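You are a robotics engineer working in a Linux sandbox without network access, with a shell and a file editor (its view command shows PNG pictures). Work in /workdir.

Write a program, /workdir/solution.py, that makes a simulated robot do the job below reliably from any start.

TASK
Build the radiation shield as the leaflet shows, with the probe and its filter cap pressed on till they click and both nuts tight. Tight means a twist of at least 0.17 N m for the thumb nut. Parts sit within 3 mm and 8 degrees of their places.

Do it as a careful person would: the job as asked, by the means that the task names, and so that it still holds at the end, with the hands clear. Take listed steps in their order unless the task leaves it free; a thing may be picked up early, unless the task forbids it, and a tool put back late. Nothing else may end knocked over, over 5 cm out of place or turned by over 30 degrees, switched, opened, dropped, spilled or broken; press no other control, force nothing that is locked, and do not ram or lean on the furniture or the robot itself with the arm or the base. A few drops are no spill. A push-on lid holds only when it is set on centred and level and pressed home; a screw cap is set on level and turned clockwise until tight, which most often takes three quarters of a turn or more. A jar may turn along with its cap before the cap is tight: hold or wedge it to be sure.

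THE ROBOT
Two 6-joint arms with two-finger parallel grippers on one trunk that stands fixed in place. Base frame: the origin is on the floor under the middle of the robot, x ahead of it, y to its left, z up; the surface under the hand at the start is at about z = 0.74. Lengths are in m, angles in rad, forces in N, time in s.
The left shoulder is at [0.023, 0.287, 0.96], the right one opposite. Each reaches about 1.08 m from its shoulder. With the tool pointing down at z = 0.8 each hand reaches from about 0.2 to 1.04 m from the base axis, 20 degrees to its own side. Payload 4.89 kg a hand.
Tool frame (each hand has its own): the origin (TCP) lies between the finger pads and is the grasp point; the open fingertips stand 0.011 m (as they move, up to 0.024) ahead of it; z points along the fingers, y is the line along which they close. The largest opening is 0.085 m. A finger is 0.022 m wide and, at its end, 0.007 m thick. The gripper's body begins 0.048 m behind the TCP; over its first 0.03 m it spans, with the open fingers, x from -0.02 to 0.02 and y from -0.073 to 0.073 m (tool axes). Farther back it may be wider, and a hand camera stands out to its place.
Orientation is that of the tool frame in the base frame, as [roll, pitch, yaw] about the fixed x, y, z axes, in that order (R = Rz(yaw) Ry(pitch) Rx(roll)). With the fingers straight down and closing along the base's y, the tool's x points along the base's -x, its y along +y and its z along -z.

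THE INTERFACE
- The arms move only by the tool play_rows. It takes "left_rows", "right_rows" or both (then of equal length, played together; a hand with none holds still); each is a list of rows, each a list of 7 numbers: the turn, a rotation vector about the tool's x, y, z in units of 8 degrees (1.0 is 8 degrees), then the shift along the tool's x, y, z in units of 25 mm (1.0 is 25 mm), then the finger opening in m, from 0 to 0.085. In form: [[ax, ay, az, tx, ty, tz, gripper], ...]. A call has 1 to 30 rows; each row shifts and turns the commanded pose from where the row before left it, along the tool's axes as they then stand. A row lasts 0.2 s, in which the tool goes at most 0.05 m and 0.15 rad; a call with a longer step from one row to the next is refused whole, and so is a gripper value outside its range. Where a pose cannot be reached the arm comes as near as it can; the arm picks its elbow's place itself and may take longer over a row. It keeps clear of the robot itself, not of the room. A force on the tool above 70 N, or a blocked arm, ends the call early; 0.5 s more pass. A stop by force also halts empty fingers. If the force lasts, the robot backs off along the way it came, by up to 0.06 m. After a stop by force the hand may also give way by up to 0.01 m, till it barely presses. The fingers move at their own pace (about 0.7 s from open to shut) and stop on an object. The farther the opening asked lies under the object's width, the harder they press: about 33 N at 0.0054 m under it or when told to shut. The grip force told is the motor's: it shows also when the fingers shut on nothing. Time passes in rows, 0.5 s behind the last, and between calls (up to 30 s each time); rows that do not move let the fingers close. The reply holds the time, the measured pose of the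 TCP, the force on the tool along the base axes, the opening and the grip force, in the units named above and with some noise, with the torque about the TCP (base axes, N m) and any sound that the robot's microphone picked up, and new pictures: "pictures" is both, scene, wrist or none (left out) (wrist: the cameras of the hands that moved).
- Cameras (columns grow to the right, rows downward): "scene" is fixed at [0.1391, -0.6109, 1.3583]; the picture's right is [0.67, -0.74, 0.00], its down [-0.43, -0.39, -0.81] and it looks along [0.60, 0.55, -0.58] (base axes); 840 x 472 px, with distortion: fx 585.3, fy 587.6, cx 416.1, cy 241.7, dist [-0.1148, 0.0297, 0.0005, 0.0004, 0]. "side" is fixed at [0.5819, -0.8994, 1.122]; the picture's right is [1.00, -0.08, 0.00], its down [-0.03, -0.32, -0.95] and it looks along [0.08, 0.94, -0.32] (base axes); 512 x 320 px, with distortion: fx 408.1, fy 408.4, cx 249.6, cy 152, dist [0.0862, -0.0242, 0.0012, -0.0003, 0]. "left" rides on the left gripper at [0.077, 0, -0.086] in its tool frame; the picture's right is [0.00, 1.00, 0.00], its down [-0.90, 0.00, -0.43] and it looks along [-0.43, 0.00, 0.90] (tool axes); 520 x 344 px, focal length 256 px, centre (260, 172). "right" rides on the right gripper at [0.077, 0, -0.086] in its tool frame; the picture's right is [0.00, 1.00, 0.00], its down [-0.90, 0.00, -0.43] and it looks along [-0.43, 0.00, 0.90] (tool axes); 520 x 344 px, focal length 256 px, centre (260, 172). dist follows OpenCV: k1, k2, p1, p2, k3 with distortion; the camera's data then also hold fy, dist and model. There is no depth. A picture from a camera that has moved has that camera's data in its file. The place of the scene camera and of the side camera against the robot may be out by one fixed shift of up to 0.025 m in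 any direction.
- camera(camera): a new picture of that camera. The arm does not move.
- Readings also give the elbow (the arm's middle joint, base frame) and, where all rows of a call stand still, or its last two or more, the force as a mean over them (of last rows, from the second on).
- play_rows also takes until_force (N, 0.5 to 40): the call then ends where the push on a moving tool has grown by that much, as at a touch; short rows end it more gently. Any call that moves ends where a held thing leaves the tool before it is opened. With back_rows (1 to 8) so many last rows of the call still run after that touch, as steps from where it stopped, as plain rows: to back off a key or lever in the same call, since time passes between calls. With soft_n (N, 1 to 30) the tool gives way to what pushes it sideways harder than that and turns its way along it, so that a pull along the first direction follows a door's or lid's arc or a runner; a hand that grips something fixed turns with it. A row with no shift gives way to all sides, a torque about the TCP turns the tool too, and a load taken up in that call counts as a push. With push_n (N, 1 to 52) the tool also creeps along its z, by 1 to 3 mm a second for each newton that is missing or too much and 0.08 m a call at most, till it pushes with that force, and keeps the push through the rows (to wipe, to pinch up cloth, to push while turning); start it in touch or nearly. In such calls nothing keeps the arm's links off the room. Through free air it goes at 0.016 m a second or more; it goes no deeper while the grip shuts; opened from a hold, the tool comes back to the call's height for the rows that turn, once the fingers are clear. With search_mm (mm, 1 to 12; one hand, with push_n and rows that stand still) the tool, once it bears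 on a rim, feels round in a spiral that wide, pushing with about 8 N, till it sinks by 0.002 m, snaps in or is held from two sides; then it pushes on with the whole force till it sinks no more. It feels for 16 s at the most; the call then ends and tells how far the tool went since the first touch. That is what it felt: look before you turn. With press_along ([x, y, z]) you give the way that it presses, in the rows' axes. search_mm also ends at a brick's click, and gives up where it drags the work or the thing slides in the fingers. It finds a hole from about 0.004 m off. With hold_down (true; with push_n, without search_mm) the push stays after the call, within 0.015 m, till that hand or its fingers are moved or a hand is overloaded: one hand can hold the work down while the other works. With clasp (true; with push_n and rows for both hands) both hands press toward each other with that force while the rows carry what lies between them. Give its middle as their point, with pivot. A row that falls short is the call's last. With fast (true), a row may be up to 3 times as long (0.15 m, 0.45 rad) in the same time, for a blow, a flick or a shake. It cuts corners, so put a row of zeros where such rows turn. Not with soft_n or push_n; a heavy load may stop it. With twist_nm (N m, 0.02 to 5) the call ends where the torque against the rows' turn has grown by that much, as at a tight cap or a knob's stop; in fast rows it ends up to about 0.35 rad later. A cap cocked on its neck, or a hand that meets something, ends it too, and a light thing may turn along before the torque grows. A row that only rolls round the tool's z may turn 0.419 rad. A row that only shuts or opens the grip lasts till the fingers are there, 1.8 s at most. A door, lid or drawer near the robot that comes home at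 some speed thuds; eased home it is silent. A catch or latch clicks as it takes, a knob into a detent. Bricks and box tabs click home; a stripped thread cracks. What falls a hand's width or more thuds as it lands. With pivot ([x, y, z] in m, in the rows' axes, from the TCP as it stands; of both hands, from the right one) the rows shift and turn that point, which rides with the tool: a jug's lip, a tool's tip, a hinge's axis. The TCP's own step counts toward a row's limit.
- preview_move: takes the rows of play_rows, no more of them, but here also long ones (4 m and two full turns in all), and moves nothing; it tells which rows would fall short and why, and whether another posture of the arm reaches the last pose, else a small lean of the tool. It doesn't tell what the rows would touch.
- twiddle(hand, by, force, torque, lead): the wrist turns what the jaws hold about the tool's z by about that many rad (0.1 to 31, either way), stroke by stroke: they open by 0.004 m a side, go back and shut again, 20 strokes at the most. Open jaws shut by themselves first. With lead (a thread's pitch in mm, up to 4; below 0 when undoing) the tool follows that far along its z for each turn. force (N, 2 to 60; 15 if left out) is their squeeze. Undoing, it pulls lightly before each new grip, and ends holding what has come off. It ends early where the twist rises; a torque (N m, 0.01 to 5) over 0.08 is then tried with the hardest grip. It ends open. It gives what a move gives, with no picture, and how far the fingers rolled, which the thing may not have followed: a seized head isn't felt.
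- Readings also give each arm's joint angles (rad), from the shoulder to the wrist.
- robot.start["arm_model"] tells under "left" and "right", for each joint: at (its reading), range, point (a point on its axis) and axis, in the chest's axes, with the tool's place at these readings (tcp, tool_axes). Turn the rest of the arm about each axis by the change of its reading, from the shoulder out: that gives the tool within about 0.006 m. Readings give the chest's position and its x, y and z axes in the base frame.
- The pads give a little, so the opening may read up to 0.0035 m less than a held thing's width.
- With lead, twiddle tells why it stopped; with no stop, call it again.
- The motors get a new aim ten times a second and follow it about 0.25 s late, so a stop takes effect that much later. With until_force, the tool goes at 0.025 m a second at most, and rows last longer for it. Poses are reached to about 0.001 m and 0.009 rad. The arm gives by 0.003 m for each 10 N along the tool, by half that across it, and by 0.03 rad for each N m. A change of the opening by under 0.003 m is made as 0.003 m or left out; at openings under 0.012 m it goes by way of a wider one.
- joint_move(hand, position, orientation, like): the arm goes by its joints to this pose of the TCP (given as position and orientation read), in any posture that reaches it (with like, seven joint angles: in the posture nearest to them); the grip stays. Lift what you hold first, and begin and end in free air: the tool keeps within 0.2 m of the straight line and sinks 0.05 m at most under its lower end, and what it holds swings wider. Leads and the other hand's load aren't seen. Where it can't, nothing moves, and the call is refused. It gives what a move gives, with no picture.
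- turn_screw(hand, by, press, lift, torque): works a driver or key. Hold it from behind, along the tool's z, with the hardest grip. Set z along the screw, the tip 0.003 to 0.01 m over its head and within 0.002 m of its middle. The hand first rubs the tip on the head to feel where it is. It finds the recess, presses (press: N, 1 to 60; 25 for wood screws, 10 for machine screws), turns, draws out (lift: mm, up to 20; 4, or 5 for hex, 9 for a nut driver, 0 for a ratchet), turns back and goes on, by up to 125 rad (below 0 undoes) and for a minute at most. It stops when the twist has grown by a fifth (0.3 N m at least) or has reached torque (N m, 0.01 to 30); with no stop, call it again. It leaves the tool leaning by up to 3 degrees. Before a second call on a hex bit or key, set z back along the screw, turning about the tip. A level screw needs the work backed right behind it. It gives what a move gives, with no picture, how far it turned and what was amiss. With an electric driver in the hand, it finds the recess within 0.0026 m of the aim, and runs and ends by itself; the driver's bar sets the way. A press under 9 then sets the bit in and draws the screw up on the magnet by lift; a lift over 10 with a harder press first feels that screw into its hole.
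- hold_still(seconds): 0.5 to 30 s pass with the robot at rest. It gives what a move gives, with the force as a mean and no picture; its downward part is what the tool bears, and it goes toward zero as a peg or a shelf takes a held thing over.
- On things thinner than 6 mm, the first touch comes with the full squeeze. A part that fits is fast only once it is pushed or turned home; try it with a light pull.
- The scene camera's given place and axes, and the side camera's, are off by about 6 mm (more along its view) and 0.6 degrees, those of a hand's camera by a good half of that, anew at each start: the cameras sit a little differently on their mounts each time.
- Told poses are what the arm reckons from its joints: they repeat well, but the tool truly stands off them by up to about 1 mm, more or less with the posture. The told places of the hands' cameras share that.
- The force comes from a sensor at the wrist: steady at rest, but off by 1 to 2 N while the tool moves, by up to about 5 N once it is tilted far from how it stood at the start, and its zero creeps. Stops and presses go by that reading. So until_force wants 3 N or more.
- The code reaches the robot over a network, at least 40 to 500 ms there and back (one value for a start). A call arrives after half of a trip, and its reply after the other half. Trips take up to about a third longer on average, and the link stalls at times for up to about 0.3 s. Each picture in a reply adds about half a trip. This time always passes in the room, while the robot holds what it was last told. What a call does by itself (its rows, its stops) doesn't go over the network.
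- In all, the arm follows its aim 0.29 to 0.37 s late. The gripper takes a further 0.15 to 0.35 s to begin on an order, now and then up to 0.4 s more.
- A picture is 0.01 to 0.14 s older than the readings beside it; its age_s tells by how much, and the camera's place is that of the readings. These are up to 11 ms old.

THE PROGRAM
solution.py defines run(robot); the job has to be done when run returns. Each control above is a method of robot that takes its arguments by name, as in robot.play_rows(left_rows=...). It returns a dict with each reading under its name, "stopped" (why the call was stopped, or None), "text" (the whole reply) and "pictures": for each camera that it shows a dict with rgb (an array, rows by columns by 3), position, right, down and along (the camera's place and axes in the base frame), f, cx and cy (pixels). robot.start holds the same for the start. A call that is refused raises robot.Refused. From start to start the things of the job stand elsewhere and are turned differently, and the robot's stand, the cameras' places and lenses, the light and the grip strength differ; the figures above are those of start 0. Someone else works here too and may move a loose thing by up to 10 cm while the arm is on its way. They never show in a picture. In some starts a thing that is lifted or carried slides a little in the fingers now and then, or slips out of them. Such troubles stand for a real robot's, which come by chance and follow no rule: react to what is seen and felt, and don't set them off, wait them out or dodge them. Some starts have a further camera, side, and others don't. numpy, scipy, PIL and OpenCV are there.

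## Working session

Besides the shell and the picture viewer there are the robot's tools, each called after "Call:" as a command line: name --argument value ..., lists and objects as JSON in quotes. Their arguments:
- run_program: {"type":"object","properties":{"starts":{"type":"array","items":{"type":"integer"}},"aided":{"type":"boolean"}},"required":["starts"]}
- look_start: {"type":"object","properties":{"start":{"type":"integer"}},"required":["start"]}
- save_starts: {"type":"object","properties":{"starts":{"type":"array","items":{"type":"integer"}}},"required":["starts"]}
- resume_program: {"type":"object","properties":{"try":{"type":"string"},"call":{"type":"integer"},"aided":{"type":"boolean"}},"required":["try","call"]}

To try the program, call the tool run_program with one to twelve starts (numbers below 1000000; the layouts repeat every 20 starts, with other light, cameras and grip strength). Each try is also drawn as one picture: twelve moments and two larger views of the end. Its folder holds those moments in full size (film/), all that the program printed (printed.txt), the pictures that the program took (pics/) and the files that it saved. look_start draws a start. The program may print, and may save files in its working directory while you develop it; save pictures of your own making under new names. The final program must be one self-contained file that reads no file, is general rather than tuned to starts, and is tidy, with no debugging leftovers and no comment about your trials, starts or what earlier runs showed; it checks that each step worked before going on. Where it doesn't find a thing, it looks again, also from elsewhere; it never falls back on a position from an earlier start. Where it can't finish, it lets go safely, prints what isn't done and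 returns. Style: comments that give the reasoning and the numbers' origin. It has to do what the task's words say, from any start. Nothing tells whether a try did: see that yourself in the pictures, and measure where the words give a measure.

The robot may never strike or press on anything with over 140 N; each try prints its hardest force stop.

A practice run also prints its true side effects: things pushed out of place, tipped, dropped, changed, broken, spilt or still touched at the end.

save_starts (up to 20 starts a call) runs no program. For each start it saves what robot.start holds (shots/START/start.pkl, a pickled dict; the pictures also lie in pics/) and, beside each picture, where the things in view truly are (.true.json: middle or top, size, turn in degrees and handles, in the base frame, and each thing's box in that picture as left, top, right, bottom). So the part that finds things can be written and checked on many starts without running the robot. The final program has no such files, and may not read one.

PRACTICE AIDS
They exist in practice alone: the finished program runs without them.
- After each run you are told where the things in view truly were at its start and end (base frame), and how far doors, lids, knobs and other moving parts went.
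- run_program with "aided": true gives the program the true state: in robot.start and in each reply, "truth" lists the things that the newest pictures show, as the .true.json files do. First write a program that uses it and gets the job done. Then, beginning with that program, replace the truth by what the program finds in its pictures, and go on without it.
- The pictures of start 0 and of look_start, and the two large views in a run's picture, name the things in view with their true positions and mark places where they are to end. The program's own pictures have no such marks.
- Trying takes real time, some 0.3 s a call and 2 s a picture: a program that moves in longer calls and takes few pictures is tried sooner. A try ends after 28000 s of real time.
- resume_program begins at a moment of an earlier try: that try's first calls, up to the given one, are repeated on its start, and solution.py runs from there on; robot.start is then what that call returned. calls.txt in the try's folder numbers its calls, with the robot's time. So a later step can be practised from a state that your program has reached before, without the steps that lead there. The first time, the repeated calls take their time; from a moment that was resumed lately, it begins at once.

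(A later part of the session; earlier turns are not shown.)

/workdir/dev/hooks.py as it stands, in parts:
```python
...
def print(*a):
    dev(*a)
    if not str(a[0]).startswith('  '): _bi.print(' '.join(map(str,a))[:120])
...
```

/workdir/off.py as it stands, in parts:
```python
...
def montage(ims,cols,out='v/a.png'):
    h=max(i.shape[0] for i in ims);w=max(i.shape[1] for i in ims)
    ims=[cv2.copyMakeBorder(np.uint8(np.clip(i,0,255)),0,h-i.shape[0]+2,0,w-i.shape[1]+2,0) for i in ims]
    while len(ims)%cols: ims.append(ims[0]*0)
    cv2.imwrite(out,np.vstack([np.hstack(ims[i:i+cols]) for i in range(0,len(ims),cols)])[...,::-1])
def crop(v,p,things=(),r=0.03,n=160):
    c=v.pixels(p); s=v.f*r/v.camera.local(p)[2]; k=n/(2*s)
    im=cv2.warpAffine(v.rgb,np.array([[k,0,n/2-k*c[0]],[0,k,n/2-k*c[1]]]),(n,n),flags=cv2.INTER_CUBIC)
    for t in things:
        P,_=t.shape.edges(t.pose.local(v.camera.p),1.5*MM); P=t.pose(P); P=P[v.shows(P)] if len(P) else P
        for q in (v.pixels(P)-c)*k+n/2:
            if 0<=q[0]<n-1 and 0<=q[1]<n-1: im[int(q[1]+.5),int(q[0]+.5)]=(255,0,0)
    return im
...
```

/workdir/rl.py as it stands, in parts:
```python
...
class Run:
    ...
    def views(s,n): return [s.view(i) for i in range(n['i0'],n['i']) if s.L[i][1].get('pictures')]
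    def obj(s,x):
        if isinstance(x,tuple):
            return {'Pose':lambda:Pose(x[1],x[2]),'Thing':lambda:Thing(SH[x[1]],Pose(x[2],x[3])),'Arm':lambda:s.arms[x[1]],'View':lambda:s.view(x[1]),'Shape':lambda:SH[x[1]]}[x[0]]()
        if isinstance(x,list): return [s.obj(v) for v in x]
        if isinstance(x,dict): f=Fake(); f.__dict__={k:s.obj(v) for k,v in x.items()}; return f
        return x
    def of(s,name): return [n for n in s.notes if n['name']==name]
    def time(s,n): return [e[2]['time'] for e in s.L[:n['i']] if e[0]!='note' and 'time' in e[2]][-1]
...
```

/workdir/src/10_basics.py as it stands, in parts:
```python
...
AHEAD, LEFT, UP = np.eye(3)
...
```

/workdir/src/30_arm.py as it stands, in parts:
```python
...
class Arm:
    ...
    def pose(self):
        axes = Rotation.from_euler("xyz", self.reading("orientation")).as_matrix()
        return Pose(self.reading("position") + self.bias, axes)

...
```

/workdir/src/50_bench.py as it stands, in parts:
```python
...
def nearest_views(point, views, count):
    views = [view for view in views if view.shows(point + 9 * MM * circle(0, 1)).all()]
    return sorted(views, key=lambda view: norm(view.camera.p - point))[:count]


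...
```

Call:
run_program --starts '[118,112,100,102,104,110,117,119,105,108]' --aided true

```text
start 118: the program ran to its end; ended at 1696 s after 489 calls; force stops 0; side effects: none; picture: runs/014_start118/film.png
truly, at the start (base frame, m): rod spacer middle [0.364, -0.086, 0.757], turned -103.0 degrees; rod spacer middle [0.397, -0.117, 0.757], turned 71.0 degrees; louvre plate middle [0.483, 0.243, 0.757], turned -161.0 degrees; rod spacer middle [0.698, -0.235, 0.746], turned -94.0 degrees; rod spacer middle [0.394, -0.326, 0.757], turned -175.0 degrees; louvre plate middle [0.396, 0.025, 0.757], turned 46.0 degrees; rod spacer middle [0.37, -0.456, 0.747], turned 114.0 degrees; rod spacer middle [0.374, -0.226, 0.757], turned -58.0 degrees; louvre plate middle [0.683, 0.239, 0.757], turned 172.0 degrees; rod spacer middle [0.516, -0.298, 0.757], turned 121.0 degrees; rod spacer middle [0.625, -0.312, 0.757], turned 69.0 degrees; louvre plate middle [0.639, 0.091, 0.757], turned -115.0 degrees; rod spacer middle [0.432, -0.236, 0.757], turned -56.0 degrees; rod spacer middle [0.655, -0.437, 0.746], turned 2.0 degrees; shield roof middle [0.595, -0.22, 0.763], turned -90.0 degrees; air probe middle [0.438, -0.33, 0.758], turned 46.0 degrees
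truly, at the end (base frame, m): rod spacer middle [0.55, -0.027, 0.8], turned -89.0 degrees; rod spacer middle [0.55, -0.093, 0.817], turned 76.0 degrees; louvre plate middle [0.754, 0.147, 0.747], turned 143.0 degrees; rod spacer middle [0.698, -0.235, 0.746], turned -94.0 degrees; rod spacer middle [0.55, -0.093, 0.784], turned -144.0 degrees; louvre plate middle [0.551, -0.06, 0.77], turned 90.0 degrees; rod spacer middle [0.551, -0.093, 0.767], turned -47.0 degrees; louvre plate middle [0.55, -0.06, 0.803], turned 90.0 degrees; rod spacer middle [0.55, -0.027, 0.817], turned 152.0 degrees; rod spacer middle [0.551, -0.093, 0.8], turned 115.0 degrees; louvre plate middle [0.55, -0.06, 0.787], turned -90.0 degrees; rod spacer middle [0.551, -0.026, 0.767], turned -30.0 degrees; rod spacer middle [0.655, -0.437, 0.746], turned 2.0 degrees; shield roof middle [0.595, -0.22, 0.763], turned -90.0 degrees; air probe middle [0.55, -0.06, 0.786], turned 91.0 degrees; filter cap middle [0.55, -0.06, 0.81], turned -45.0 degrees
Trouble with the filter cap: the held thing left the tool.
Trouble with the filter cap: the grip missed the filter cap.
Trouble with louvre plate 1: the held thing left the tool.
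Trouble with louvre plate 2: the held thing left the tool.
Trouble with louvre plate 4: no louvre plate was found.
Trouble with louvre plate 4: no louvre plate was found.
Trouble with louvre plate 4: no louvre plate was found.
Trouble with louvre plate 4: no louvre plate was found.
Trouble with louvre plate 4: no louvre plate was found.
Trouble with louvre plate 4: no louvre plate was found.
Not done: louvre plate 4, the right spacer under the roof, the left spacer under the roof, the roof, the right thumb nut
end sim 1696 real 1913 cpu 218

start 112: the program ran to its end; ended at 1609 s after 412 calls; force stops 0; side effects: none; picture: runs/014_start112/film.png
truly, at the start (base frame, m): rod spacer middle [0.501, -0.055, 0.747], turned -158.0 degrees; rod spacer middle [0.823, -0.154, 0.757], turned -7.0 degrees; louvre plate middle [0.609, 0.354, 0.756], turned 9.0 degrees; rod spacer middle [0.517, -0.355, 0.757], turned -139.0 degrees; rod spacer middle [0.68, -0.25, 0.757], turned -147.0 degrees; louvre plate middle [0.595, 0.135, 0.757], turned -90.0 degrees; rod spacer middle [0.633, -0.223, 0.757], turned -21.0 degrees; rod spacer middle [0.639, -0.178, 0.757], turned 27.0 degrees; louvre plate middle [0.745, 0.28, 0.757], turned -90.0 degrees; rod spacer middle [0.573, -0.199, 0.757], turned -76.0 degrees; rod spacer middle [0.597, -0.241, 0.757], turned -18.0 degrees; louvre plate middle [0.745, 0.135, 0.757], turned -90.0 degrees; rod spacer middle [0.541, -0.213, 0.757], turned -96.0 degrees; rod spacer middle [0.688, -0.329, 0.757], turned -134.0 degrees; shield roof middle [0.745, -0.17, 0.763], turned -90.0 degrees; air probe middle [0.714, -0.254, 0.758], turned 79.0 degrees
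truly, at the end (base frame, m): rod spacer middle [0.7, 0.023, 0.767], turned 170.0 degrees; rod spacer middle [0.701, 0.023, 0.835], turned 7.0 degrees; louvre plate middle [0.7, -0.01, 0.821], turned -90.0 degrees; rod spacer middle [0.701, 0.023, 0.784], turned -86.0 degrees; rod spacer middle [0.701, -0.042, 0.767], turned -112.0 degrees; louvre plate middle [0.701, -0.009, 0.77], turned -91.0 degrees; rod spacer middle [0.7, -0.042, 0.818], turned 10.0 degrees; rod spacer middle [0.701, -0.042, 0.801], turned 52.0 degrees; louvre plate middle [0.701, -0.01, 0.804], turned -91.0 degrees; rod spacer middle [0.701, -0.043, 0.835], turned -61.0 degrees; rod spacer middle [0.701, 0.023, 0.801], turned 29.0 degrees; louvre plate middle [0.7, -0.009, 0.787], turned -90.0 degrees; rod spacer middle [0.701, 0.023, 0.818], turned -67.0 degrees; rod spacer middle [0.7, -0.043, 0.784], turned -91.0 degrees; shield roof middle [0.701, -0.011, 0.844], turned -91.0 degrees; air probe middle [0.7, -0.01, 0.787], turned -104.0 degrees
The shield is built.
end sim 1609 real 2851 cpu 127

start 100: the program ran to its end; ended at 1537 s after 389 calls; force stops 0; side effects: none; picture: runs/014_start100/film.png
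truly, at the start (base frame, m): rod spacer middle [0.641, -0.172, 0.757], turned -157.0 degrees; rod spacer middle [0.885, -0.066, 0.757], turned -34.0 degrees; louvre plate middle [0.673, 0.363, 0.755], turned -129.0 degrees; rod spacer middle [0.69, -0.274, 0.757], turned 9.0 degrees; rod spacer middle [0.643, -0.314, 0.757], turned 75.0 degrees; louvre plate middle [0.644, -0.012, 0.757], turned -30.0 degrees; rod spacer middle [0.757, -0.212, 0.757], turned 105.0 degrees; rod spacer middle [0.722, -0.272, 0.757], turned -170.0 degrees; louvre plate middle [0.884, 0.276, 0.757], turned -11.0 degrees; rod spacer middle [0.641, -0.281, 0.757], turned -15.0 degrees; rod spacer middle [0.704, -0.307, 0.757], turned 41.0 degrees; louvre plate middle [0.845, 0.135, 0.757], turned -90.0 degrees; rod spacer middle [0.625, -0.383, 0.747], turned 43.0 degrees; rod spacer middle [0.809, -0.4, 0.747], turned -19.0 degrees; shield roof middle [0.845, -0.17, 0.763], turned -90.0 degrees; air probe middle [0.715, -0.191, 0.758], turned 94.0 degrees
truly, at the end (base frame, m): rod spacer middle [0.801, -0.042, 0.784], turned -136.0 degrees; rod spacer middle [0.801, -0.042, 0.801], turned 169.0 degrees; louvre plate middle [0.801, -0.008, 0.821], turned -90.0 degrees; rod spacer middle [0.801, 0.023, 0.835], turned 18.0 degrees; rod spacer middle [0.8, -0.041, 0.818], turned 154.0 degrees; louvre plate middle [0.801, -0.008, 0.804], turned -91.0 degrees; rod spacer middle [0.801, 0.024, 0.784], turned 137.0 degrees; rod spacer middle [0.801, -0.042, 0.835], turned -156.0 degrees; louvre plate middle [0.801, -0.008, 0.77], turned -90.0 degrees; rod spacer middle [0.801, 0.024, 0.818], turned 0.0 degrees; rod spacer middle [0.801, 0.024, 0.801], turned 94.0 degrees; louvre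 plate middle [0.801, -0.008, 0.787], turned -90.0 degrees; rod spacer middle [0.8, 0.024, 0.767], turned 98.0 degrees; rod spacer middle [0.8, -0.042, 0.767], turned -12.0 degrees; shield roof middle [0.801, -0.01, 0.844], turned -90.0 degrees; air probe middle [0.801, -0.009, 0.787], turned 165.0 degrees
The shield is built.
end sim 1537 real 2780 cpu 117

start 102: the program ran to its end; ended at 1749 s after 450 calls; force stops 0; side effects: none; picture: runs/014_start102/film.png
truly, at the start (base frame, m): rod spacer middle [0.718, -0.001, 0.757], turned -135.0 degrees; rod spacer middle [0.442, -0.093, 0.757], turned -17.0 degrees; louvre plate middle [0.488, 0.261, 0.757], turned 14.0 degrees; rod spacer middle [0.426, -0.453, 0.747], turned 99.0 degrees; rod spacer middle [0.556, -0.236, 0.757], turned -90.0 degrees; louvre plate middle [0.476, 0.101, 0.757], turned 2.0 degrees; rod spacer middle [0.566, -0.341, 0.757], turned 41.0 degrees; rod spacer middle [0.443, -0.353, 0.757], turned -76.0 degrees; louvre plate middle [0.645, 0.23, 0.757], turned -90.0 degrees; rod spacer middle [0.422, -0.384, 0.757], turned 7.0 degrees; rod spacer middle [0.495, -0.321, 0.757], turned 149.0 degrees; louvre plate middle [0.645, 0.085, 0.757], turned -90.0 degrees; rod spacer middle [0.444, -0.314, 0.757], turned 75.0 degrees; rod spacer middle [0.671, -0.414, 0.757], turned -106.0 degrees; shield roof middle [0.645, -0.22, 0.763], turned -90.0 degrees; air probe middle [0.556, -0.31, 0.758], turned -25.0 degrees
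truly, at the end (base frame, m): rod spacer middle [0.6, -0.093, 0.767], turned -121.0 degrees; rod spacer middle [0.599, -0.093, 0.801], turned 1.0 degrees; louvre plate middle [0.6, -0.06, 0.821], turned -90.0 degrees; rod spacer middle [0.6, -0.093, 0.784], turned -175.0 degrees; rod spacer middle [0.599, -0.028, 0.801], turned -45.0 degrees; louvre plate middle [0.6, -0.059, 0.804], turned -90.0 degrees; rod spacer middle [0.599, -0.028, 0.835], turned 74.0 degrees; rod spacer middle [0.6, -0.028, 0.818], turned -33.0 degrees; louvre plate middle [0.6, -0.06, 0.77], turned -91.0 degrees; rod spacer middle [0.599, -0.092, 0.835], turned 36.0 degrees; rod spacer middle [0.599, -0.026, 0.784], turned -171.0 degrees; louvre plate middle [0.599, -0.059, 0.787], turned -90.0 degrees; rod spacer middle [0.599, -0.092, 0.818], turned 91.0 degrees; rod spacer middle [0.599, -0.027, 0.767], turned -40.0 degrees; shield roof middle [0.6, -0.061, 0.844], turned -90.0 degrees; air probe middle [0.6, -0.06, 0.787], turned 76.0 degrees
Trouble with the right spacer under louvre plate 1: there is no way to take the spacer.
Trouble with the left thumb nut: no thumb nut was found.
The shield is built.
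end sim 1749 real 3213 cpu 146

start 104: the program ran to its end; ended at 1466 s after 375 calls; force stops 0; side effects: none; picture: runs/014_start104/film.png
truly, at the start (base frame, m): rod spacer middle [0.39, -0.243, 0.746], turned -79.0 degrees; rod spacer middle [0.471, -0.176, 0.757], turned -67.0 degrees; louvre plate middle [0.497, 0.218, 0.757], turned 22.0 degrees; rod spacer middle [0.446, -0.465, 0.757], turned -10.0 degrees; rod spacer middle [0.621, -0.375, 0.757], turned -38.0 degrees; louvre plate middle [0.451, -0.041, 0.757], turned 162.0 degrees; rod spacer middle [0.568, -0.344, 0.757], turned -111.0 degrees; rod spacer middle [0.726, -0.364, 0.757], turned -66.0 degrees; louvre plate middle [0.645, 0.18, 0.757], turned -90.0 degrees; rod spacer middle [0.728, -0.302, 0.757], turned 175.0 degrees; rod spacer middle [0.483, -0.281, 0.757], turned -165.0 degrees; louvre plate middle [0.634, 0.045, 0.757], turned 77.0 degrees; rod spacer middle [0.433, -0.515, 0.747], turned 32.0 degrees; rod spacer middle [0.535, -0.518, 0.747], turned -2.0 degrees; shield roof middle [0.645, -0.27, 0.763], turned -90.0 degrees; air probe middle [0.442, -0.358, 0.758], turned 150.0 degrees
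truly, at the end (base frame, m): rod spacer middle [0.599, -0.143, 0.835], turned -119.0 degrees; louvre plate middle [0.6, -0.11, 0.77], turned -90.0 degrees; rod spacer middle [0.599, -0.077, 0.767], turned 62.0 degrees; rod spacer middle [0.599, -0.077, 0.835], turned -7.0 degrees; louvre plate middle [0.6, -0.109, 0.787], turned 90.0 degrees; rod spacer middle [0.6, -0.142, 0.767], turned -20.0 degrees; louvre plate middle [0.6, -0.11, 0.821], turned -90.0 degrees; rod spacer middle [0.6, -0.143, 0.818], turned -148.0 degrees; louvre plate middle [0.6, -0.109, 0.804], turned 90.0 degrees; rod spacer middle [0.6, -0.077, 0.784], turned 81.0 degrees; rod spacer middle [0.6, -0.143, 0.784], turned 78.0 degrees; shield roof middle [0.6, -0.111, 0.844], turned -90.0 degrees; air probe middle [0.6, -0.11, 0.786], turned -14.0 degrees; filter cap middle [0.6, -0.11, 0.81], turned 91.0 degrees; thumb nut middle [0.599, -0.077, 0.855], turned 136.0 degrees; thumb nut middle [0.6, -0.143, 0.855], turned 9.0 degrees
The shield is built.
end sim 1466 real 2776 cpu 114

start 110: the program ran to its end; ended at 1897 s after 474 calls; force stops 0; side effects: none; picture: runs/014_start110/film.png
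truly, at the start (base frame, m): rod spacer middle [0.769, -0.166, 0.757], turned -144.0 degrees; rod spacer middle [0.673, -0.158, 0.757], turned 126.0 degrees; louvre plate middle [0.688, 0.337, 0.757], turned 89.0 degrees; rod spacer middle [0.628, -0.354, 0.757], turned 176.0 degrees; rod spacer middle [0.766, -0.26, 0.757], turned -25.0 degrees; louvre plate middle [0.651, 0.072, 0.757], turned -168.0 degrees; rod spacer middle [0.885, -0.275, 0.757], turned 55.0 degrees; rod spacer middle [0.717, -0.314, 0.757], turned 5.0 degrees; louvre plate middle [0.917, 0.284, 0.757], turned 105.0 degrees; rod spacer middle [0.667, -0.193, 0.757], turned 107.0 degrees; rod spacer middle [0.655, -0.413, 0.747], turned -159.0 degrees; louvre plate middle [0.845, 0.135, 0.757], turned -90.0 degrees; rod spacer middle [0.625, -0.295, 0.757], turned -67.0 degrees; rod spacer middle [0.923, -0.308, 0.757], turned -163.0 degrees; shield roof middle [0.885, -0.146, 0.763], turned 5.0 degrees; air probe middle [0.732, -0.241, 0.758], turned 78.0 degrees
truly, at the end (base frame, m): rod spacer middle [0.8, -0.044, 0.817], turned 123.0 degrees; louvre plate middle [0.801, -0.01, 0.787], turned 90.0 degrees; rod spacer middle [0.8, 0.023, 0.767], turned -128.0 degrees; louvre plate middle [0.799, -0.011, 0.833], turned 90.0 degrees; rod spacer middle [0.717, -0.314, 0.757], turned 5.0 degrees; louvre plate middle [0.801, -0.011, 0.77], turned 90.0 degrees; rod spacer middle [0.801, 0.023, 0.784], turned -91.0 degrees; louvre plate middle [0.801, -0.011, 0.803], turned -90.0 degrees; rod spacer middle [0.8, -0.043, 0.8], turned -18.0 degrees; shield roof middle [0.885, -0.146, 0.763], turned 5.0 degrees; air probe middle [0.8, -0.01, 0.786], turned -90.0 degrees; filter cap middle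 [0.8, -0.01, 0.81], turned -95.0 degrees; thumb nut middle [0.676, -0.316, 0.76], turned 97.0 degrees; thumb nut middle [0.908, -0.358, 0.76], turned 88.0 degrees; wire brush middle [0.45, -0.68, 0.87], turned 180.0 degrees; base plate middle [0.45, -0.85, 0.856], turned -180.0 degrees
Trouble with the right spacer under louvre plate 1: the spacer has moved.
Trouble with the right spacer under louvre plate 1: there is no way to take the spacer.
Trouble with the right spacer under louvre plate 1: there is no way to take the spacer.
Trouble with louvre plate 4: the louvre plate is not where it was let go.
Trouble with louvre plate 4: no louvre plate was found.
Trouble with louvre plate 4: no louvre plate was found.
Trouble with louvre plate 4: no louvre plate was found.
Trouble with louvre plate 4: no louvre plate was found.
Trouble with louvre plate 4: no louvre plate was found.
Not done: louvre plate 4, the right spacer under the roof, the left spacer under the roof, the roof, the right thumb nut
end sim 1897 real 2048 cpu 231

start 117: the program ran to its end; ended at 1664 s after 405 calls; force stops 0; side effects: none; picture: runs/014_start117/film.png
truly, at the start (base frame, m): rod spacer middle [0.795, -0.031, 0.757], turned 146.0 degrees; rod spacer middle [0.842, -0.075, 0.746], turned 91.0 degrees; louvre plate middle [0.559, 0.368, 0.754], turned -53.0 degrees; rod spacer middle [0.656, -0.257, 0.757], turned 153.0 degrees; rod spacer middle [0.544, -0.278, 0.757], turned -178.0 degrees; louvre plate middle [0.53, -0.083, 0.757], turned 137.0 degrees; rod spacer middle [0.638, -0.299, 0.757], turned -74.0 degrees; rod spacer middle [0.638, -0.204, 0.757], turned 99.0 degrees; louvre plate middle [0.745, 0.28, 0.757], turned -90.0 degrees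; rod spacer middle [0.517, -0.209, 0.757], turned 21.0 degrees; rod spacer middle [0.517, -0.383, 0.747], turned 99.0 degrees; louvre plate middle [0.745, 0.135, 0.757], turned -90.0 degrees; rod spacer middle [0.597, -0.307, 0.757], turned 56.0 degrees; rod spacer middle [0.646, -0.396, 0.747], turned 38.0 degrees; shield roof middle [0.766, -0.172, 0.763], turned 0.0 degrees; air probe middle [0.601, -0.268, 0.758], turned 75.0 degrees
truly, at the end (base frame, m): rod spacer middle [0.701, 0.024, 0.784], turned 32.0 degrees; rod spacer middle [0.7, 0.023, 0.835], turned 1.0 degrees; louvre plate middle [0.7, -0.01, 0.821], turned -89.0 degrees; louvre plate middle [0.701, -0.009, 0.77], turned 90.0 degrees; rod spacer middle [0.7, -0.042, 0.835], turned -60.0 degrees; louvre plate middle [0.701, -0.009, 0.804], turned -89.0 degrees; louvre plate middle [0.701, -0.01, 0.787], turned -90.0 degrees; shield roof middle [0.701, -0.01, 0.844], turned 90.0 degrees; air probe middle [0.7, -0.01, 0.786], turned -89.0 degrees; filter cap middle [0.7, -0.01, 0.81], turned -174.0 degrees; thumb nut middle [0.701, -0.043, 0.854], turned 100.0 degrees; thumb nut middle [0.7, 0.023, 0.854], turned 27.0 degrees; wire brush middle [0.35, -0.68, 0.87], turned 180.0 degrees; base plate middle [0.35, -0.85, 0.856], turned -180.0 degrees
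The shield is built.
end sim 1664 real 2881 cpu 115

start 119: the program ran to its end; ended at 1754 s after 445 calls; force stops 0; side effects: none; picture: runs/014_start119/film.png
truly, at the start (base frame, m): rod spacer middle [0.532, -0.134, 0.757], turned -150.0 degrees; rod spacer middle [0.486, 0.055, 0.746], turned -4.0 degrees; louvre plate middle [0.579, 0.345, 0.757], turned -179.0 degrees; rod spacer middle [0.725, -0.298, 0.757], turned -2.0 degrees; rod spacer middle [0.827, -0.235, 0.757], turned 28.0 degrees; louvre plate middle [0.595, 0.135, 0.757], turned -90.0 degrees; rod spacer middle [0.516, -0.305, 0.757], turned -36.0 degrees; rod spacer middle [0.561, -0.211, 0.757], turned -25.0 degrees; louvre plate middle [0.758, 0.274, 0.757], turned 171.0 degrees; rod spacer middle [0.559, -0.394, 0.747], turned -4.0 degrees; rod spacer middle [0.658, -0.248, 0.757], turned 59.0 degrees; louvre plate middle [0.79, 0.133, 0.757], turned 91.0 degrees; rod spacer middle [0.595, -0.181, 0.757], turned 44.0 degrees; rod spacer middle [0.815, -0.396, 0.747], turned -172.0 degrees; shield roof middle [0.745, -0.17, 0.763], turned -90.0 degrees; air probe middle [0.825, -0.263, 0.758], turned 86.0 degrees
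truly, at the end (base frame, m): rod spacer middle [0.701, 0.024, 0.784], turned -125.0 degrees; rod spacer middle [0.7, -0.042, 0.835], turned 14.0 degrees; louvre plate middle [0.701, -0.009, 0.77], turned 90.0 degrees; rod spacer middle [0.7, 0.023, 0.835], turned 38.0 degrees; rod spacer middle [0.701, 0.023, 0.767], turned 90.0 degrees; louvre plate middle [0.7, -0.009, 0.787], turned -90.0 degrees; rod spacer middle [0.701, -0.042, 0.767], turned -4.0 degrees; rod spacer middle [0.7, -0.042, 0.818], turned -15.0 degrees; louvre plate middle [0.7, -0.01, 0.821], turned 89.0 degrees; rod spacer middle [0.701, -0.042, 0.801], turned 7.0 degrees; rod spacer middle [0.701, 0.023, 0.818], turned 88.0 degrees; louvre plate middle [0.701, -0.009, 0.804], turned 90.0 degrees; rod spacer middle [0.701, 0.024, 0.801], turned 75.0 degrees; rod spacer middle [0.701, -0.043, 0.784], turned -157.0 degrees; shield roof middle [0.701, -0.01, 0.844], turned -92.0 degrees; air probe middle [0.701, -0.01, 0.786], turned -104.0 degrees
Trouble with the right spacer under the roof: the held thing left the tool.
The shield is built.
end sim 1754 real 3100 cpu 131

start 105: the program ran to its end; ended at 1407 s after 396 calls; force stops 0; side effects: none; picture: runs/014_start105/film.png
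truly, at the start (base frame, m): rod spacer middle [0.313, -0.312, 0.757], turned -50.0 degrees; rod spacer middle [0.373, -0.021, 0.757], turned -176.0 degrees; louvre plate middle [0.384, 0.246, 0.757], turned -89.0 degrees; rod spacer middle [0.367, -0.323, 0.757], turned -111.0 degrees; rod spacer middle [0.367, -0.357, 0.757], turned -158.0 degrees; louvre plate middle [0.338, -0.114, 0.757], turned 102.0 degrees; rod spacer middle [0.331, -0.487, 0.747], turned 51.0 degrees; rod spacer middle [0.455, -0.299, 0.757], turned -179.0 degrees; louvre plate middle [0.545, 0.18, 0.757], turned -90.0 degrees; rod spacer middle [0.563, -0.349, 0.757], turned -94.0 degrees; rod spacer middle [0.496, -0.39, 0.757], turned -159.0 degrees; louvre plate middle [0.545, 0.035, 0.757], turned -90.0 degrees; rod spacer middle [0.43, -0.359, 0.757], turned 9.0 degrees; rod spacer middle [0.6, -0.465, 0.757], turned 34.0 degrees; shield roof middle [0.531, -0.267, 0.763], turned -180.0 degrees; air probe middle [0.609, -0.354, 0.758], turned 60.0 degrees
truly, at the end (base frame, m): rod spacer middle [0.501, -0.077, 0.784], turned 14.0 degrees; rod spacer middle [0.501, -0.142, 0.784], turned -169.0 degrees; louvre plate middle [0.501, -0.109, 0.77], turned -90.0 degrees; rod spacer middle [0.499, -0.143, 0.817], turned -66.0 degrees; rod spacer middle [0.5, -0.077, 0.817], turned -105.0 degrees; louvre plate middle [0.5, -0.109, 0.833], turned 89.0 degrees; rod spacer middle [0.319, -0.548, 0.747], turned 50.0 degrees; rod spacer middle [0.501, -0.077, 0.8], turned -136.0 degrees; louvre plate middle [0.5, -0.109, 0.803], turned -90.0 degrees; rod spacer middle [0.501, -0.143, 0.8], turned -48.0 degrees; rod spacer middle [0.496, -0.39, 0.757], turned -159.0 degrees; louvre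 plate middle [0.501, -0.11, 0.787], turned -90.0 degrees; rod spacer middle [0.5, -0.077, 0.767], turned 70.0 degrees; rod spacer middle [0.5, -0.143, 0.767], turned 79.0 degrees; shield roof middle [0.531, -0.267, 0.763], turned -180.0 degrees; air probe middle [0.5, -0.11, 0.787], turned 88.0 degrees
Trouble with louvre plate 4: the louvre plate is not where it was let go.
Trouble with louvre plate 4: no louvre plate was found.
Trouble with louvre plate 4: no louvre plate was found.
Trouble with louvre plate 4: no louvre plate was found.
Trouble with louvre plate 4: no louvre plate was found.
Trouble with louvre plate 4: no louvre plate was found.
Not done: louvre plate 4, the right spacer under the roof, the left spacer under the roof, the roof, the right thumb nut
end sim 1407 real 1607 cpu 150

start 108: the program ran to its end; ended at 1637 s after 433 calls; force stops 0; side effects: none; picture: runs/014_start108/film.png
truly, at the start (base frame, m): rod spacer middle [0.425, -0.104, 0.757], turned 83.0 degrees; rod spacer middle [0.647, -0.037, 0.757], turned 103.0 degrees; louvre plate middle [0.432, 0.374, 0.754], turned -103.0 degrees; rod spacer middle [0.386, -0.243, 0.757], turned 69.0 degrees; rod spacer middle [0.479, -0.28, 0.757], turned -4.0 degrees; louvre plate middle [0.405, -0.009, 0.757], turned -13.0 degrees; rod spacer middle [0.516, -0.245, 0.757], turned 5.0 degrees; rod spacer middle [0.69, -0.241, 0.747], turned 30.0 degrees; louvre plate middle [0.634, 0.28, 0.757], turned -103.0 degrees; rod spacer middle [0.376, -0.338, 0.757], turned 119.0 degrees; rod spacer middle [0.473, -0.242, 0.757], turned -111.0 degrees; louvre plate middle [0.595, 0.135, 0.757], turned -90.0 degrees; rod spacer middle [0.387, -0.177, 0.757],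 turned 130.0 degrees; rod spacer middle [0.517, -0.345, 0.757], turned -49.0 degrees; shield roof middle [0.572, -0.161, 0.763], turned -81.0 degrees; air probe middle [0.693, -0.178, 0.748], turned -1.0 degrees
truly, at the end (base frame, m): rod spacer middle [0.551, 0.023, 0.767], turned 74.0 degrees; rod spacer middle [0.55, -0.043, 0.801], turned 119.0 degrees; louvre plate middle [0.55, -0.009, 0.821], turned 89.0 degrees; rod spacer middle [0.55, -0.042, 0.767], turned 121.0 degrees; rod spacer middle [0.55, -0.043, 0.835], turned 29.0 degrees; louvre plate middle [0.55, -0.009, 0.804], turned 90.0 degrees; rod spacer middle [0.55, -0.042, 0.818], turned 13.0 degrees; rod spacer middle [0.55, 0.023, 0.835], turned 50.0 degrees; louvre plate middle [0.55, -0.01, 0.77], turned -90.0 degrees; rod spacer middle [0.55, 0.023, 0.818], turned -81.0 degrees; louvre plate middle [0.55, -0.01, 0.787], turned -90.0 degrees; rod spacer middle [0.55, -0.043, 0.784], turned 162.0 degrees; shield roof middle [0.551, -0.011, 0.844], turned -91.0 degrees; air probe middle [0.551, -0.01, 0.786], turned 15.0 degrees; filter cap middle [0.551, -0.01, 0.81], turned 93.0 degrees; thumb nut middle [0.55, -0.043, 0.855], turned 175.0 degrees
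Trouble with the left spacer under the roof: no spacer was found.
The shield is built.
end sim 1637 real 2864 cpu 144
```

```bash
cd /workdir; grep -B12 -m1 "not where it was let go" runs/014_start110/dev.txt | cut -c1-140; grep -B9 -m1 "not where it was let go" runs/014_start105/dev.txt | cut -c1-140; echo; grep -E "PICK|Trouble|heard|explored" runs/014_start118/dev.txt | head -24 | cut -c1-140; echo; grep -B3 -A1 -E "Trouble" runs/014_start102/dev.txt | cut -c1-140; grep -B2 -m3 -E "Trouble" runs/014_start110/dev.txt | cut -c1-140; grep -h explored runs/014*/dev.txt | cut -c1-60
```

```text
1353    base [800.4  -9.9] -0.0 0.76 1
1365    try 0 depth 45.7 short -0.5 [0.2 0.1] [-0.2  0.2  0.4]
1375    base [800.3 -10.2] -0.0 0.74 2
1375    built spacer [0.2 0.4 0.2] 0.6 [0.59 0.35 0.22] 0.13 2
1389 PICK louvre plate left at [651.  72. 757.] lean 0 t0>0 az-90 x0 d4 g5 dr8
1394    hover 0.85 [-0.1  0.   0.1]
1406    sight 0.7 [ 0.4  0.4 -0.3] [-0.2  0.2 -0.2] 37.5
1413    try 0 depth 14.2 short 14.1 [-0.5  0.1] [ 0.5  0.1 -0.1]
1431    base [800.3 -10.1] 0.1 0.54 2
1431    built louvre plate [-0.3 -2.3 14.6] 8.0 [0.17 0.18 0.35] 0.42 2
1452    base [800.3 -10.3] 0.1 0.51 2
1452    built louvre plate [-0.9 -0.4 20.2] 0.6 [0.11 0.12 0.17] 0.18 2
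1452 Trouble with louvre plate 4: the louvre plate is not where it was let go.
 956    try 0 depth 45.4 short -0.2 [0.1 0.2] [0.  0.7 0.2]
 965    base [ 500.7 -109.7] -0.3 0.71 2
 965    built spacer [-0.  -0.1 -0.1] 0.7 [0.61 0.39 0.22] 0.14 2
 972 PICK louvre plate right at [ 338. -114.  756.] lean 1 t0>0 az89 x0 d4 g5 dr8
 977    hover 0.82 [-0.   0.   0.2]
 986    sight 0.6 [-0.1  0.4 -0.8] [-0.1  0.2 -0.5] 37.6
 992    try 0 depth 14.4 short 13.9 [-0.1  0.4] [-0.9  0.2  1.6]
1008    base [ 500.6 -109.4] -0.2 0.48 2
1008    built louvre plate [-0.6  1.8 11. ] 3.5 [0.13 0.16 0.21] 0.21 2
1008 Trouble with louvre plate 4: the louvre plate is not where it was let go.

 122 explored [10, 4, 1, 1, 1, 2, 1] [549.8 -59.7 760. ] [array([-0.4,  0.1,  0. ]), array([ 0.4, -0.1, -0. ])]
 159 PICK probe right at [ 439. -330.  758.] lean 90 t14>-74 az89 x0 d3 g5 dr0
 217    #70 heard: snap
 240 PICK filter cap right at [ 619. -430.  748.] lean 90 t14>-74 az90 x-6 d2 g4 dr0
 254 Trouble with the filter cap: the held thing left the tool.
 347 PICK filter cap right at [ 612. -400.  758.] lean 90 t15>-74 az90 x0 d3 g5 dr5
 361 Trouble with the filter cap: the grip missed the filter cap.
 453 PICK filter cap right at [ 581. -330.  758.] lean 90 t14>-74 az90 x-6 d2 g5 dr0
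 523    #179 heard: snap
 556 PICK spacer right at [ 374. -226.  757.] lean 0 t0>0 az45 x0 d5 g5 dr32
 604 PICK spacer right at [ 432. -236.  757.] lean 0 t0>0 az45 x0 d5 g5 dr32
 652 PICK louvre plate left at [483. 243. 757.] lean 0 t0>0 az-89 x0 d4 g5 dr56
 667 Trouble with louvre plate 1: the held thing left the tool.
 762 PICK louvre plate left at [396.  25. 757.] lean 0 t0>0 az90 x0 d4 g5 dr56
 818 PICK spacer right at [ 394. -326.  757.] lean 0 t0>0 az44 x0 d5 g5 dr15
 866 PICK spacer right at [ 370. -455.  747.] lean 0 t0>0 az45 x0 d5 g5 dr15
 916 PICK louvre plate left at [683. 239. 756.] lean 10 t-8>0 az-104 x0 d4 g5 dr41
 928 Trouble with louvre plate 2: the held thing left the tool.
1020 PICK louvre plate left at [639.  91. 757.] lean 0 t0>0 az90 x0 d4 g5 dr39
1071 PICK spacer right at [ 625. -311.  757.] lean 0 t0>0 az45 x0 d5 g5 dr3
1115 PICK spacer right at [364. -86. 757.] lean 0 t0>0 az45 x0 d5 g5 dr3
1163 PICK louvre plate left at [638. 164. 757.] lean 0 t0>0 az-89 x0 d4 g5 dr23
1211 PICK spacer right at [ 397. -117.  757.] lean 0 t0>0 az30 x0 d5 g5 dr5
1252 PICK spacer right at [ 516. -297.  757.] lean 0 t0>0 az29 x0 d5 g5 dr5

 337    #114 heard: snap
 351    base [599.6 -60.4] -0.0 0.66 2
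 351    built filter cap [ 0.7 -0.2 -0.5] 1.0 [0.79 0.58 0.4 ] 0 2
 400 Trouble with the right spacer under louvre plate 1: there is no way to take the spacer.
 507 PICK spacer right at [718.  -1. 757.] lean 0 t0>0 az44 x0 d5 g5 dr32
--
1430    tw the twist at the wrist rose to the torque asked for 2.426 [-0.2  0.3  2. ]
1438    base [599.6 -61. ] -0.3 0.72 2
1438    built thumb nut [-0.2  0.   1. ] 1.4 [0.73 0.72 0.12] 0.1 2
1438 Trouble with the left thumb nut: no thumb nut was found.
1521 PICK thumb nut right at [ 740. -329.  751.] lean 66 t0>65 az59 x3 d4 g5 dr0
 372 PICK spacer right at [ 769. -166.  757.] lean 0 t0>0 az45 x0 d5 g5 dr32
 377    hover 0.0 [ 0.  0. -0.]
 377 Trouble with the right spacer under louvre plate 1: the spacer has moved.
 522 Trouble with the right spacer under louvre plate 1: there is no way to take the spacer.
 667 Trouble with the right spacer under louvre plate 1: there is no way to take the spacer.
 126 explored [10, 4, 1, 1, 1, 2, 1] [800.   -9.6 760. ] [ar
 121 explored [10, 4, 1, 1, 1, 2, 1] [599.8 -60.4 760. ] [ar
 123 explored [10, 4, 1, 1, 1, 2, 1] [ 600.1 -109.6  760. ] 
 126 explored [10, 4, 1, 1, 1, 2, 1] [ 500.2 -109.4  760. ] 
 119 explored [10, 4, 1, 1, 1, 2, 1] [550.3  -9.3 760. ] [ar
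 138 explored [10, 4, 1, 1, 1, 2, 1] [800.  -10.2 760. ] [ar
 126 explored [10, 4, 1, 1, 1, 2, 1] [700.1 -10.4 760. ] [ar
 131 explored [10, 4, 1, 1, 1, 2, 1] [699.9 -10.2 760. ] [ar
 122 explored [10, 4, 1, 1, 1, 2, 1] [549.8 -59.7 760. ] [ar
 130 explored [10, 4, 1, 1, 1, 2, 1] [700.3  -9.6 760. ] [ar
```

View /workdir/runs/014_start118/film.png

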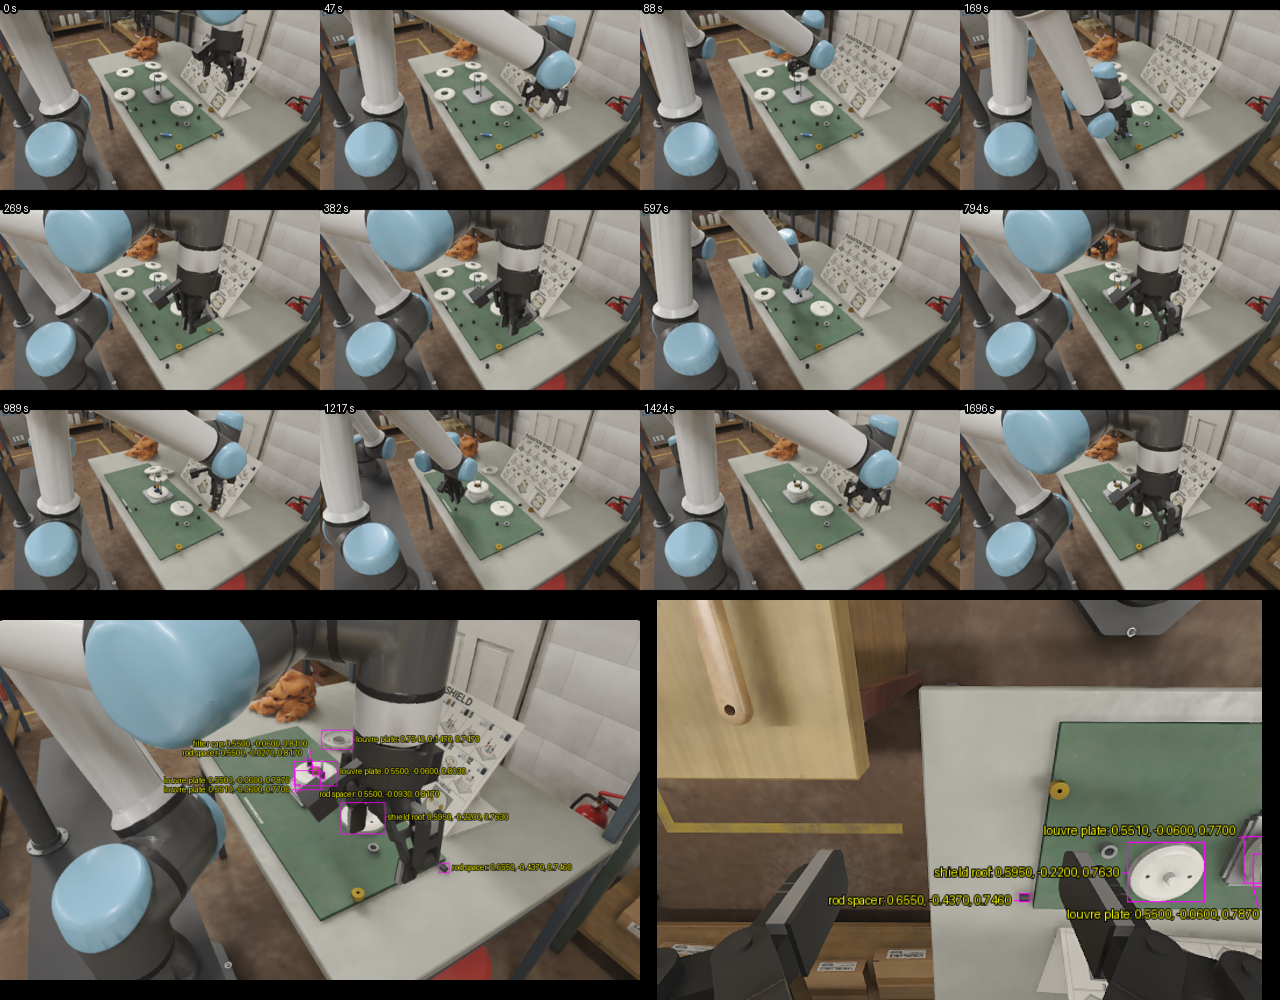

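```bash
cd /workdir && cat > t1.py <<'E'
exec(open('rl.py').read())
ims=[]
for nm in('014_118','014_119'):
    R=Run(nm)
    for i,(n,kw,r,_) in enumerate(R.L):
        if n=='play_rows' and r['stopped'] and 'left the tool' in r['stopped']:
            sd='left' if 'left_rows' in kw else 'right'; p=[e[2] for e in R.L[:i] if e[0]=='play_rows'][-1]
            print(nm,i,r['stopped'][:20],len(kw[sd+'_rows']),'dt %.1f'%(r['time']-p['time']),np.round(p[sd+'_position'],3),np.round(r[sd+'_position'],3),p[sd+'_width'],p[sd+'_grasp_force'],r[sd+'_width'])
    if nm=='014_118':
        n=R.of('survey')[-1]; V=R.views(n); p=np.array([.754,.147,.747]); ims+=[crop(v,p,[],.08,250) for v in nearest_views(p,V,2)]
        n=R.of('pick')[2]; pl,vs=R.obj(n['after']); v=R.views(n)[0]; ims+=[crop(v,pl.thing.middle,[pl.thing],.04,250)]
        print([ (e[2]['right_width'],np.round(e[2]['right_position'],4)) for e in R.L[n['i0']:n['i']]])
        n=[n for n in R.of('pick') if 905<R.time(n)<930][0]; pl,vs=R.obj(n['after']); ims+=[crop(vs[0],pl.thing.middle,[pl.thing],.08,250)]
for nm in('014_110','014_105'):
    R=Run(nm)
    for n in R.of('find_built')[-2 if nm=='014_110' else -1:]:
        ims+=[crop(v,R.job.bench.base.pose.p+.07*UP,[],.075,250) for v in R.views(n)]
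    n=R.of('insert')[-1]
    for e in R.L[n['i0']:n['i']+3]:
        if e[0]=='play_rows':
            sd='left' if 'left_rows' in e[1] else 'right'; r=e[2]; print(nm,np.array(r[sd+'_position'])*1000,r[sd+'_force'],r[sd+'_ft_torque'],r[sd+'_width'],(r['stopped'] or '')[:17])
montage(ims,5)
E
python t1.py; grep -h -A3 "PICK louvre\|PICK roof" runs/014*/dev.txt | grep try | awk '{print $3,$5,$7}' | sort -n -k2 | tr '\n' ';'
```

```text
014_118 85 stopped in row 6 (ri 19 dt 2.1 [ 0.62 -0.44  0.77] [ 0.6  -0.32  0.82] 0.0157 36.4 0.0
014_118 240 stopped in row 17 (l 23 dt 4.1 [0.47 0.28 0.78] [ 0.57 -0.01  0.91] 0.0375 36.4 0.002
014_118 337 stopped in row 7 (le 18 dt 2.1 [0.67 0.21 0.78] [0.61 0.11 0.83] 0.0389 36.3 0.0
[(0.026, array([ 0.61, -0.4 ,  0.82])), (0.026, array([ 0.61, -0.41,  0.8 ])), (0.026, array([ 0.61, -0.41,  0.78])), (0.0, array([ 0.61, -0.41,  0.78])), (0.026, array([ 0.61, -0.41,  0.78]))]
014_119 410 stopped in row 8 (ri 14 dt 2.5 [ 0.72 -0.3   0.78] [ 0.71 -0.12  0.89] 0.0136 35.1 0.0
014_110 [835.6 -10.9 887.5] [-0.4, 0.4, 0.3] [-0.03, -0.08, -0.01] 0.0375 
014_110 [835.7 -11.1 878.5] [-1.0, -0.3, 0.4] [0.06, -0.15, 0.0] 0.0375 
014_110 [835.6 -11.2 875.8] [-0.7, 0.0, 0.4] [0.04, -0.11, 0.0] 0.0375 
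014_110 [835.2 -10.6 858.9] [0.5, 0.1, -0.1] [0.04, -0.18, 0.03] 0.0375 stopped in row 17
014_110 [835.1 -10.9 860.9] [-0.8, 0.1, 0.2] [0.0, -0.13, -0.04] 0.0375 
014_110 [835.1 -11.  858.1] [-0.8, -0.5, 0.2] [0.09, -0.18, 0.01] 0.0375 stopped in row 6 
014_110 [835.3 -10.6 860.3] [-1.0, -0.2, -0.2] [0.07, -0.17, -0.02] 0.0375 
014_110 [834.9 -11.1 857.4] [-0.6, 0.4, 1.5] [-0.01, -0.12, -0.01] 0.0375 stopped in row 6 
014_110 [834.8 -11.3 857.4] [-0.6, 0.2, 0.6] [-0.01, -0.1, -0.02] 0.0465 
014_110 [834.6 -11.2 887.2] [-0.8, -0.3, -0.2] [0.06, -0.12, -0.02] 0.0465 
014_105 [ 465.8 -108.3  888.5] [0.8, 0.8, -0.5] [-0.12, 0.13, 0.0] 0.0376 
014_105 [ 465.8 -108.3  879. ] [0.6, 0.7, 0.2] [-0.12, 0.11, 0.02] 0.0376 
014_105 [ 465.7 -108.2  876.9] [0.3, 0.7, 0.2] [-0.12, 0.07, 0.01] 0.0376 
014_105 [ 465.7 -108.   859.1] [-0.9, 0.2, 1.6] [0.0, -0.05, 0.03] 0.0376 stopped in row 15
014_105 [ 465.8 -108.1  861.1] [0.3, 0.6, 0.2] [-0.1, 0.08, 0.01] 0.0376 
014_105 [ 466.  -107.9  859.3] [-0.1, 0.6, 0.3] [-0.11, 0.01, 0.0] 0.0376 stopped in row 3 
014_105 [ 465.7 -107.8  861.2] [-0.3, 1.2, -0.1] [-0.18, -0.02, 0.01] 0.0376 
014_105 [ 465.9 -107.9  858.1] [-0.4, 0.4, -0.3] [-0.12, 0.1, 0.03] 0.0376 stopped in row 5 
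014_105 [ 465.9 -107.8  859.1] [0.4, 0.7, 0.1] [-0.14, 0.05, 0.01] 0.0468 
014_105 [ 466.  -107.7  889. ] [0.0, -0.1, -0.3] [0.0, 0.01, 0.0] 0.0468 
0 12.8 15.2;0 12.9 15.5;0 12.9 17.2;0 13.5 14.2;0 13.5 17.5;0 13.5 6.1;0 13.7 14.6;0 13.7 17.0;0 13.8 16.4;0 13.8 16.5;0 13.8 5.8;0 13.9 14.2;0 13.9 14.4;0 13.9 16.4;0 13.9 16.7;0 14.2 14.1;0 14.2 15.9;0 14.3 16.4;0 14.4 13.9;0 14.4 15.8;0 14.6 16.0;0 14.6 16.1;0 14.7 15.5;0 15.2 4.4;0 15.6 4.0;0 18.3 1.3;0 18.6 1.0;0 18.8 0.8;0 26.8 0.9;0 28.0 0.3;0 28.4 -0.7;0 28.5 -0.2;0 28.7 -0.7;0 28.8 -1.1;0 28.9 1.3;0 29.0 1.1;0 29.0 1.1;0 29.1 1.0;0 29.1 1.1;0 29.1 1.2;0 29.5 0.8;0 29.5 0.8;0 30.7 -0.1;0 30.9 0.1;0 31.4 -1.1;0 31.5 -0.9;
```

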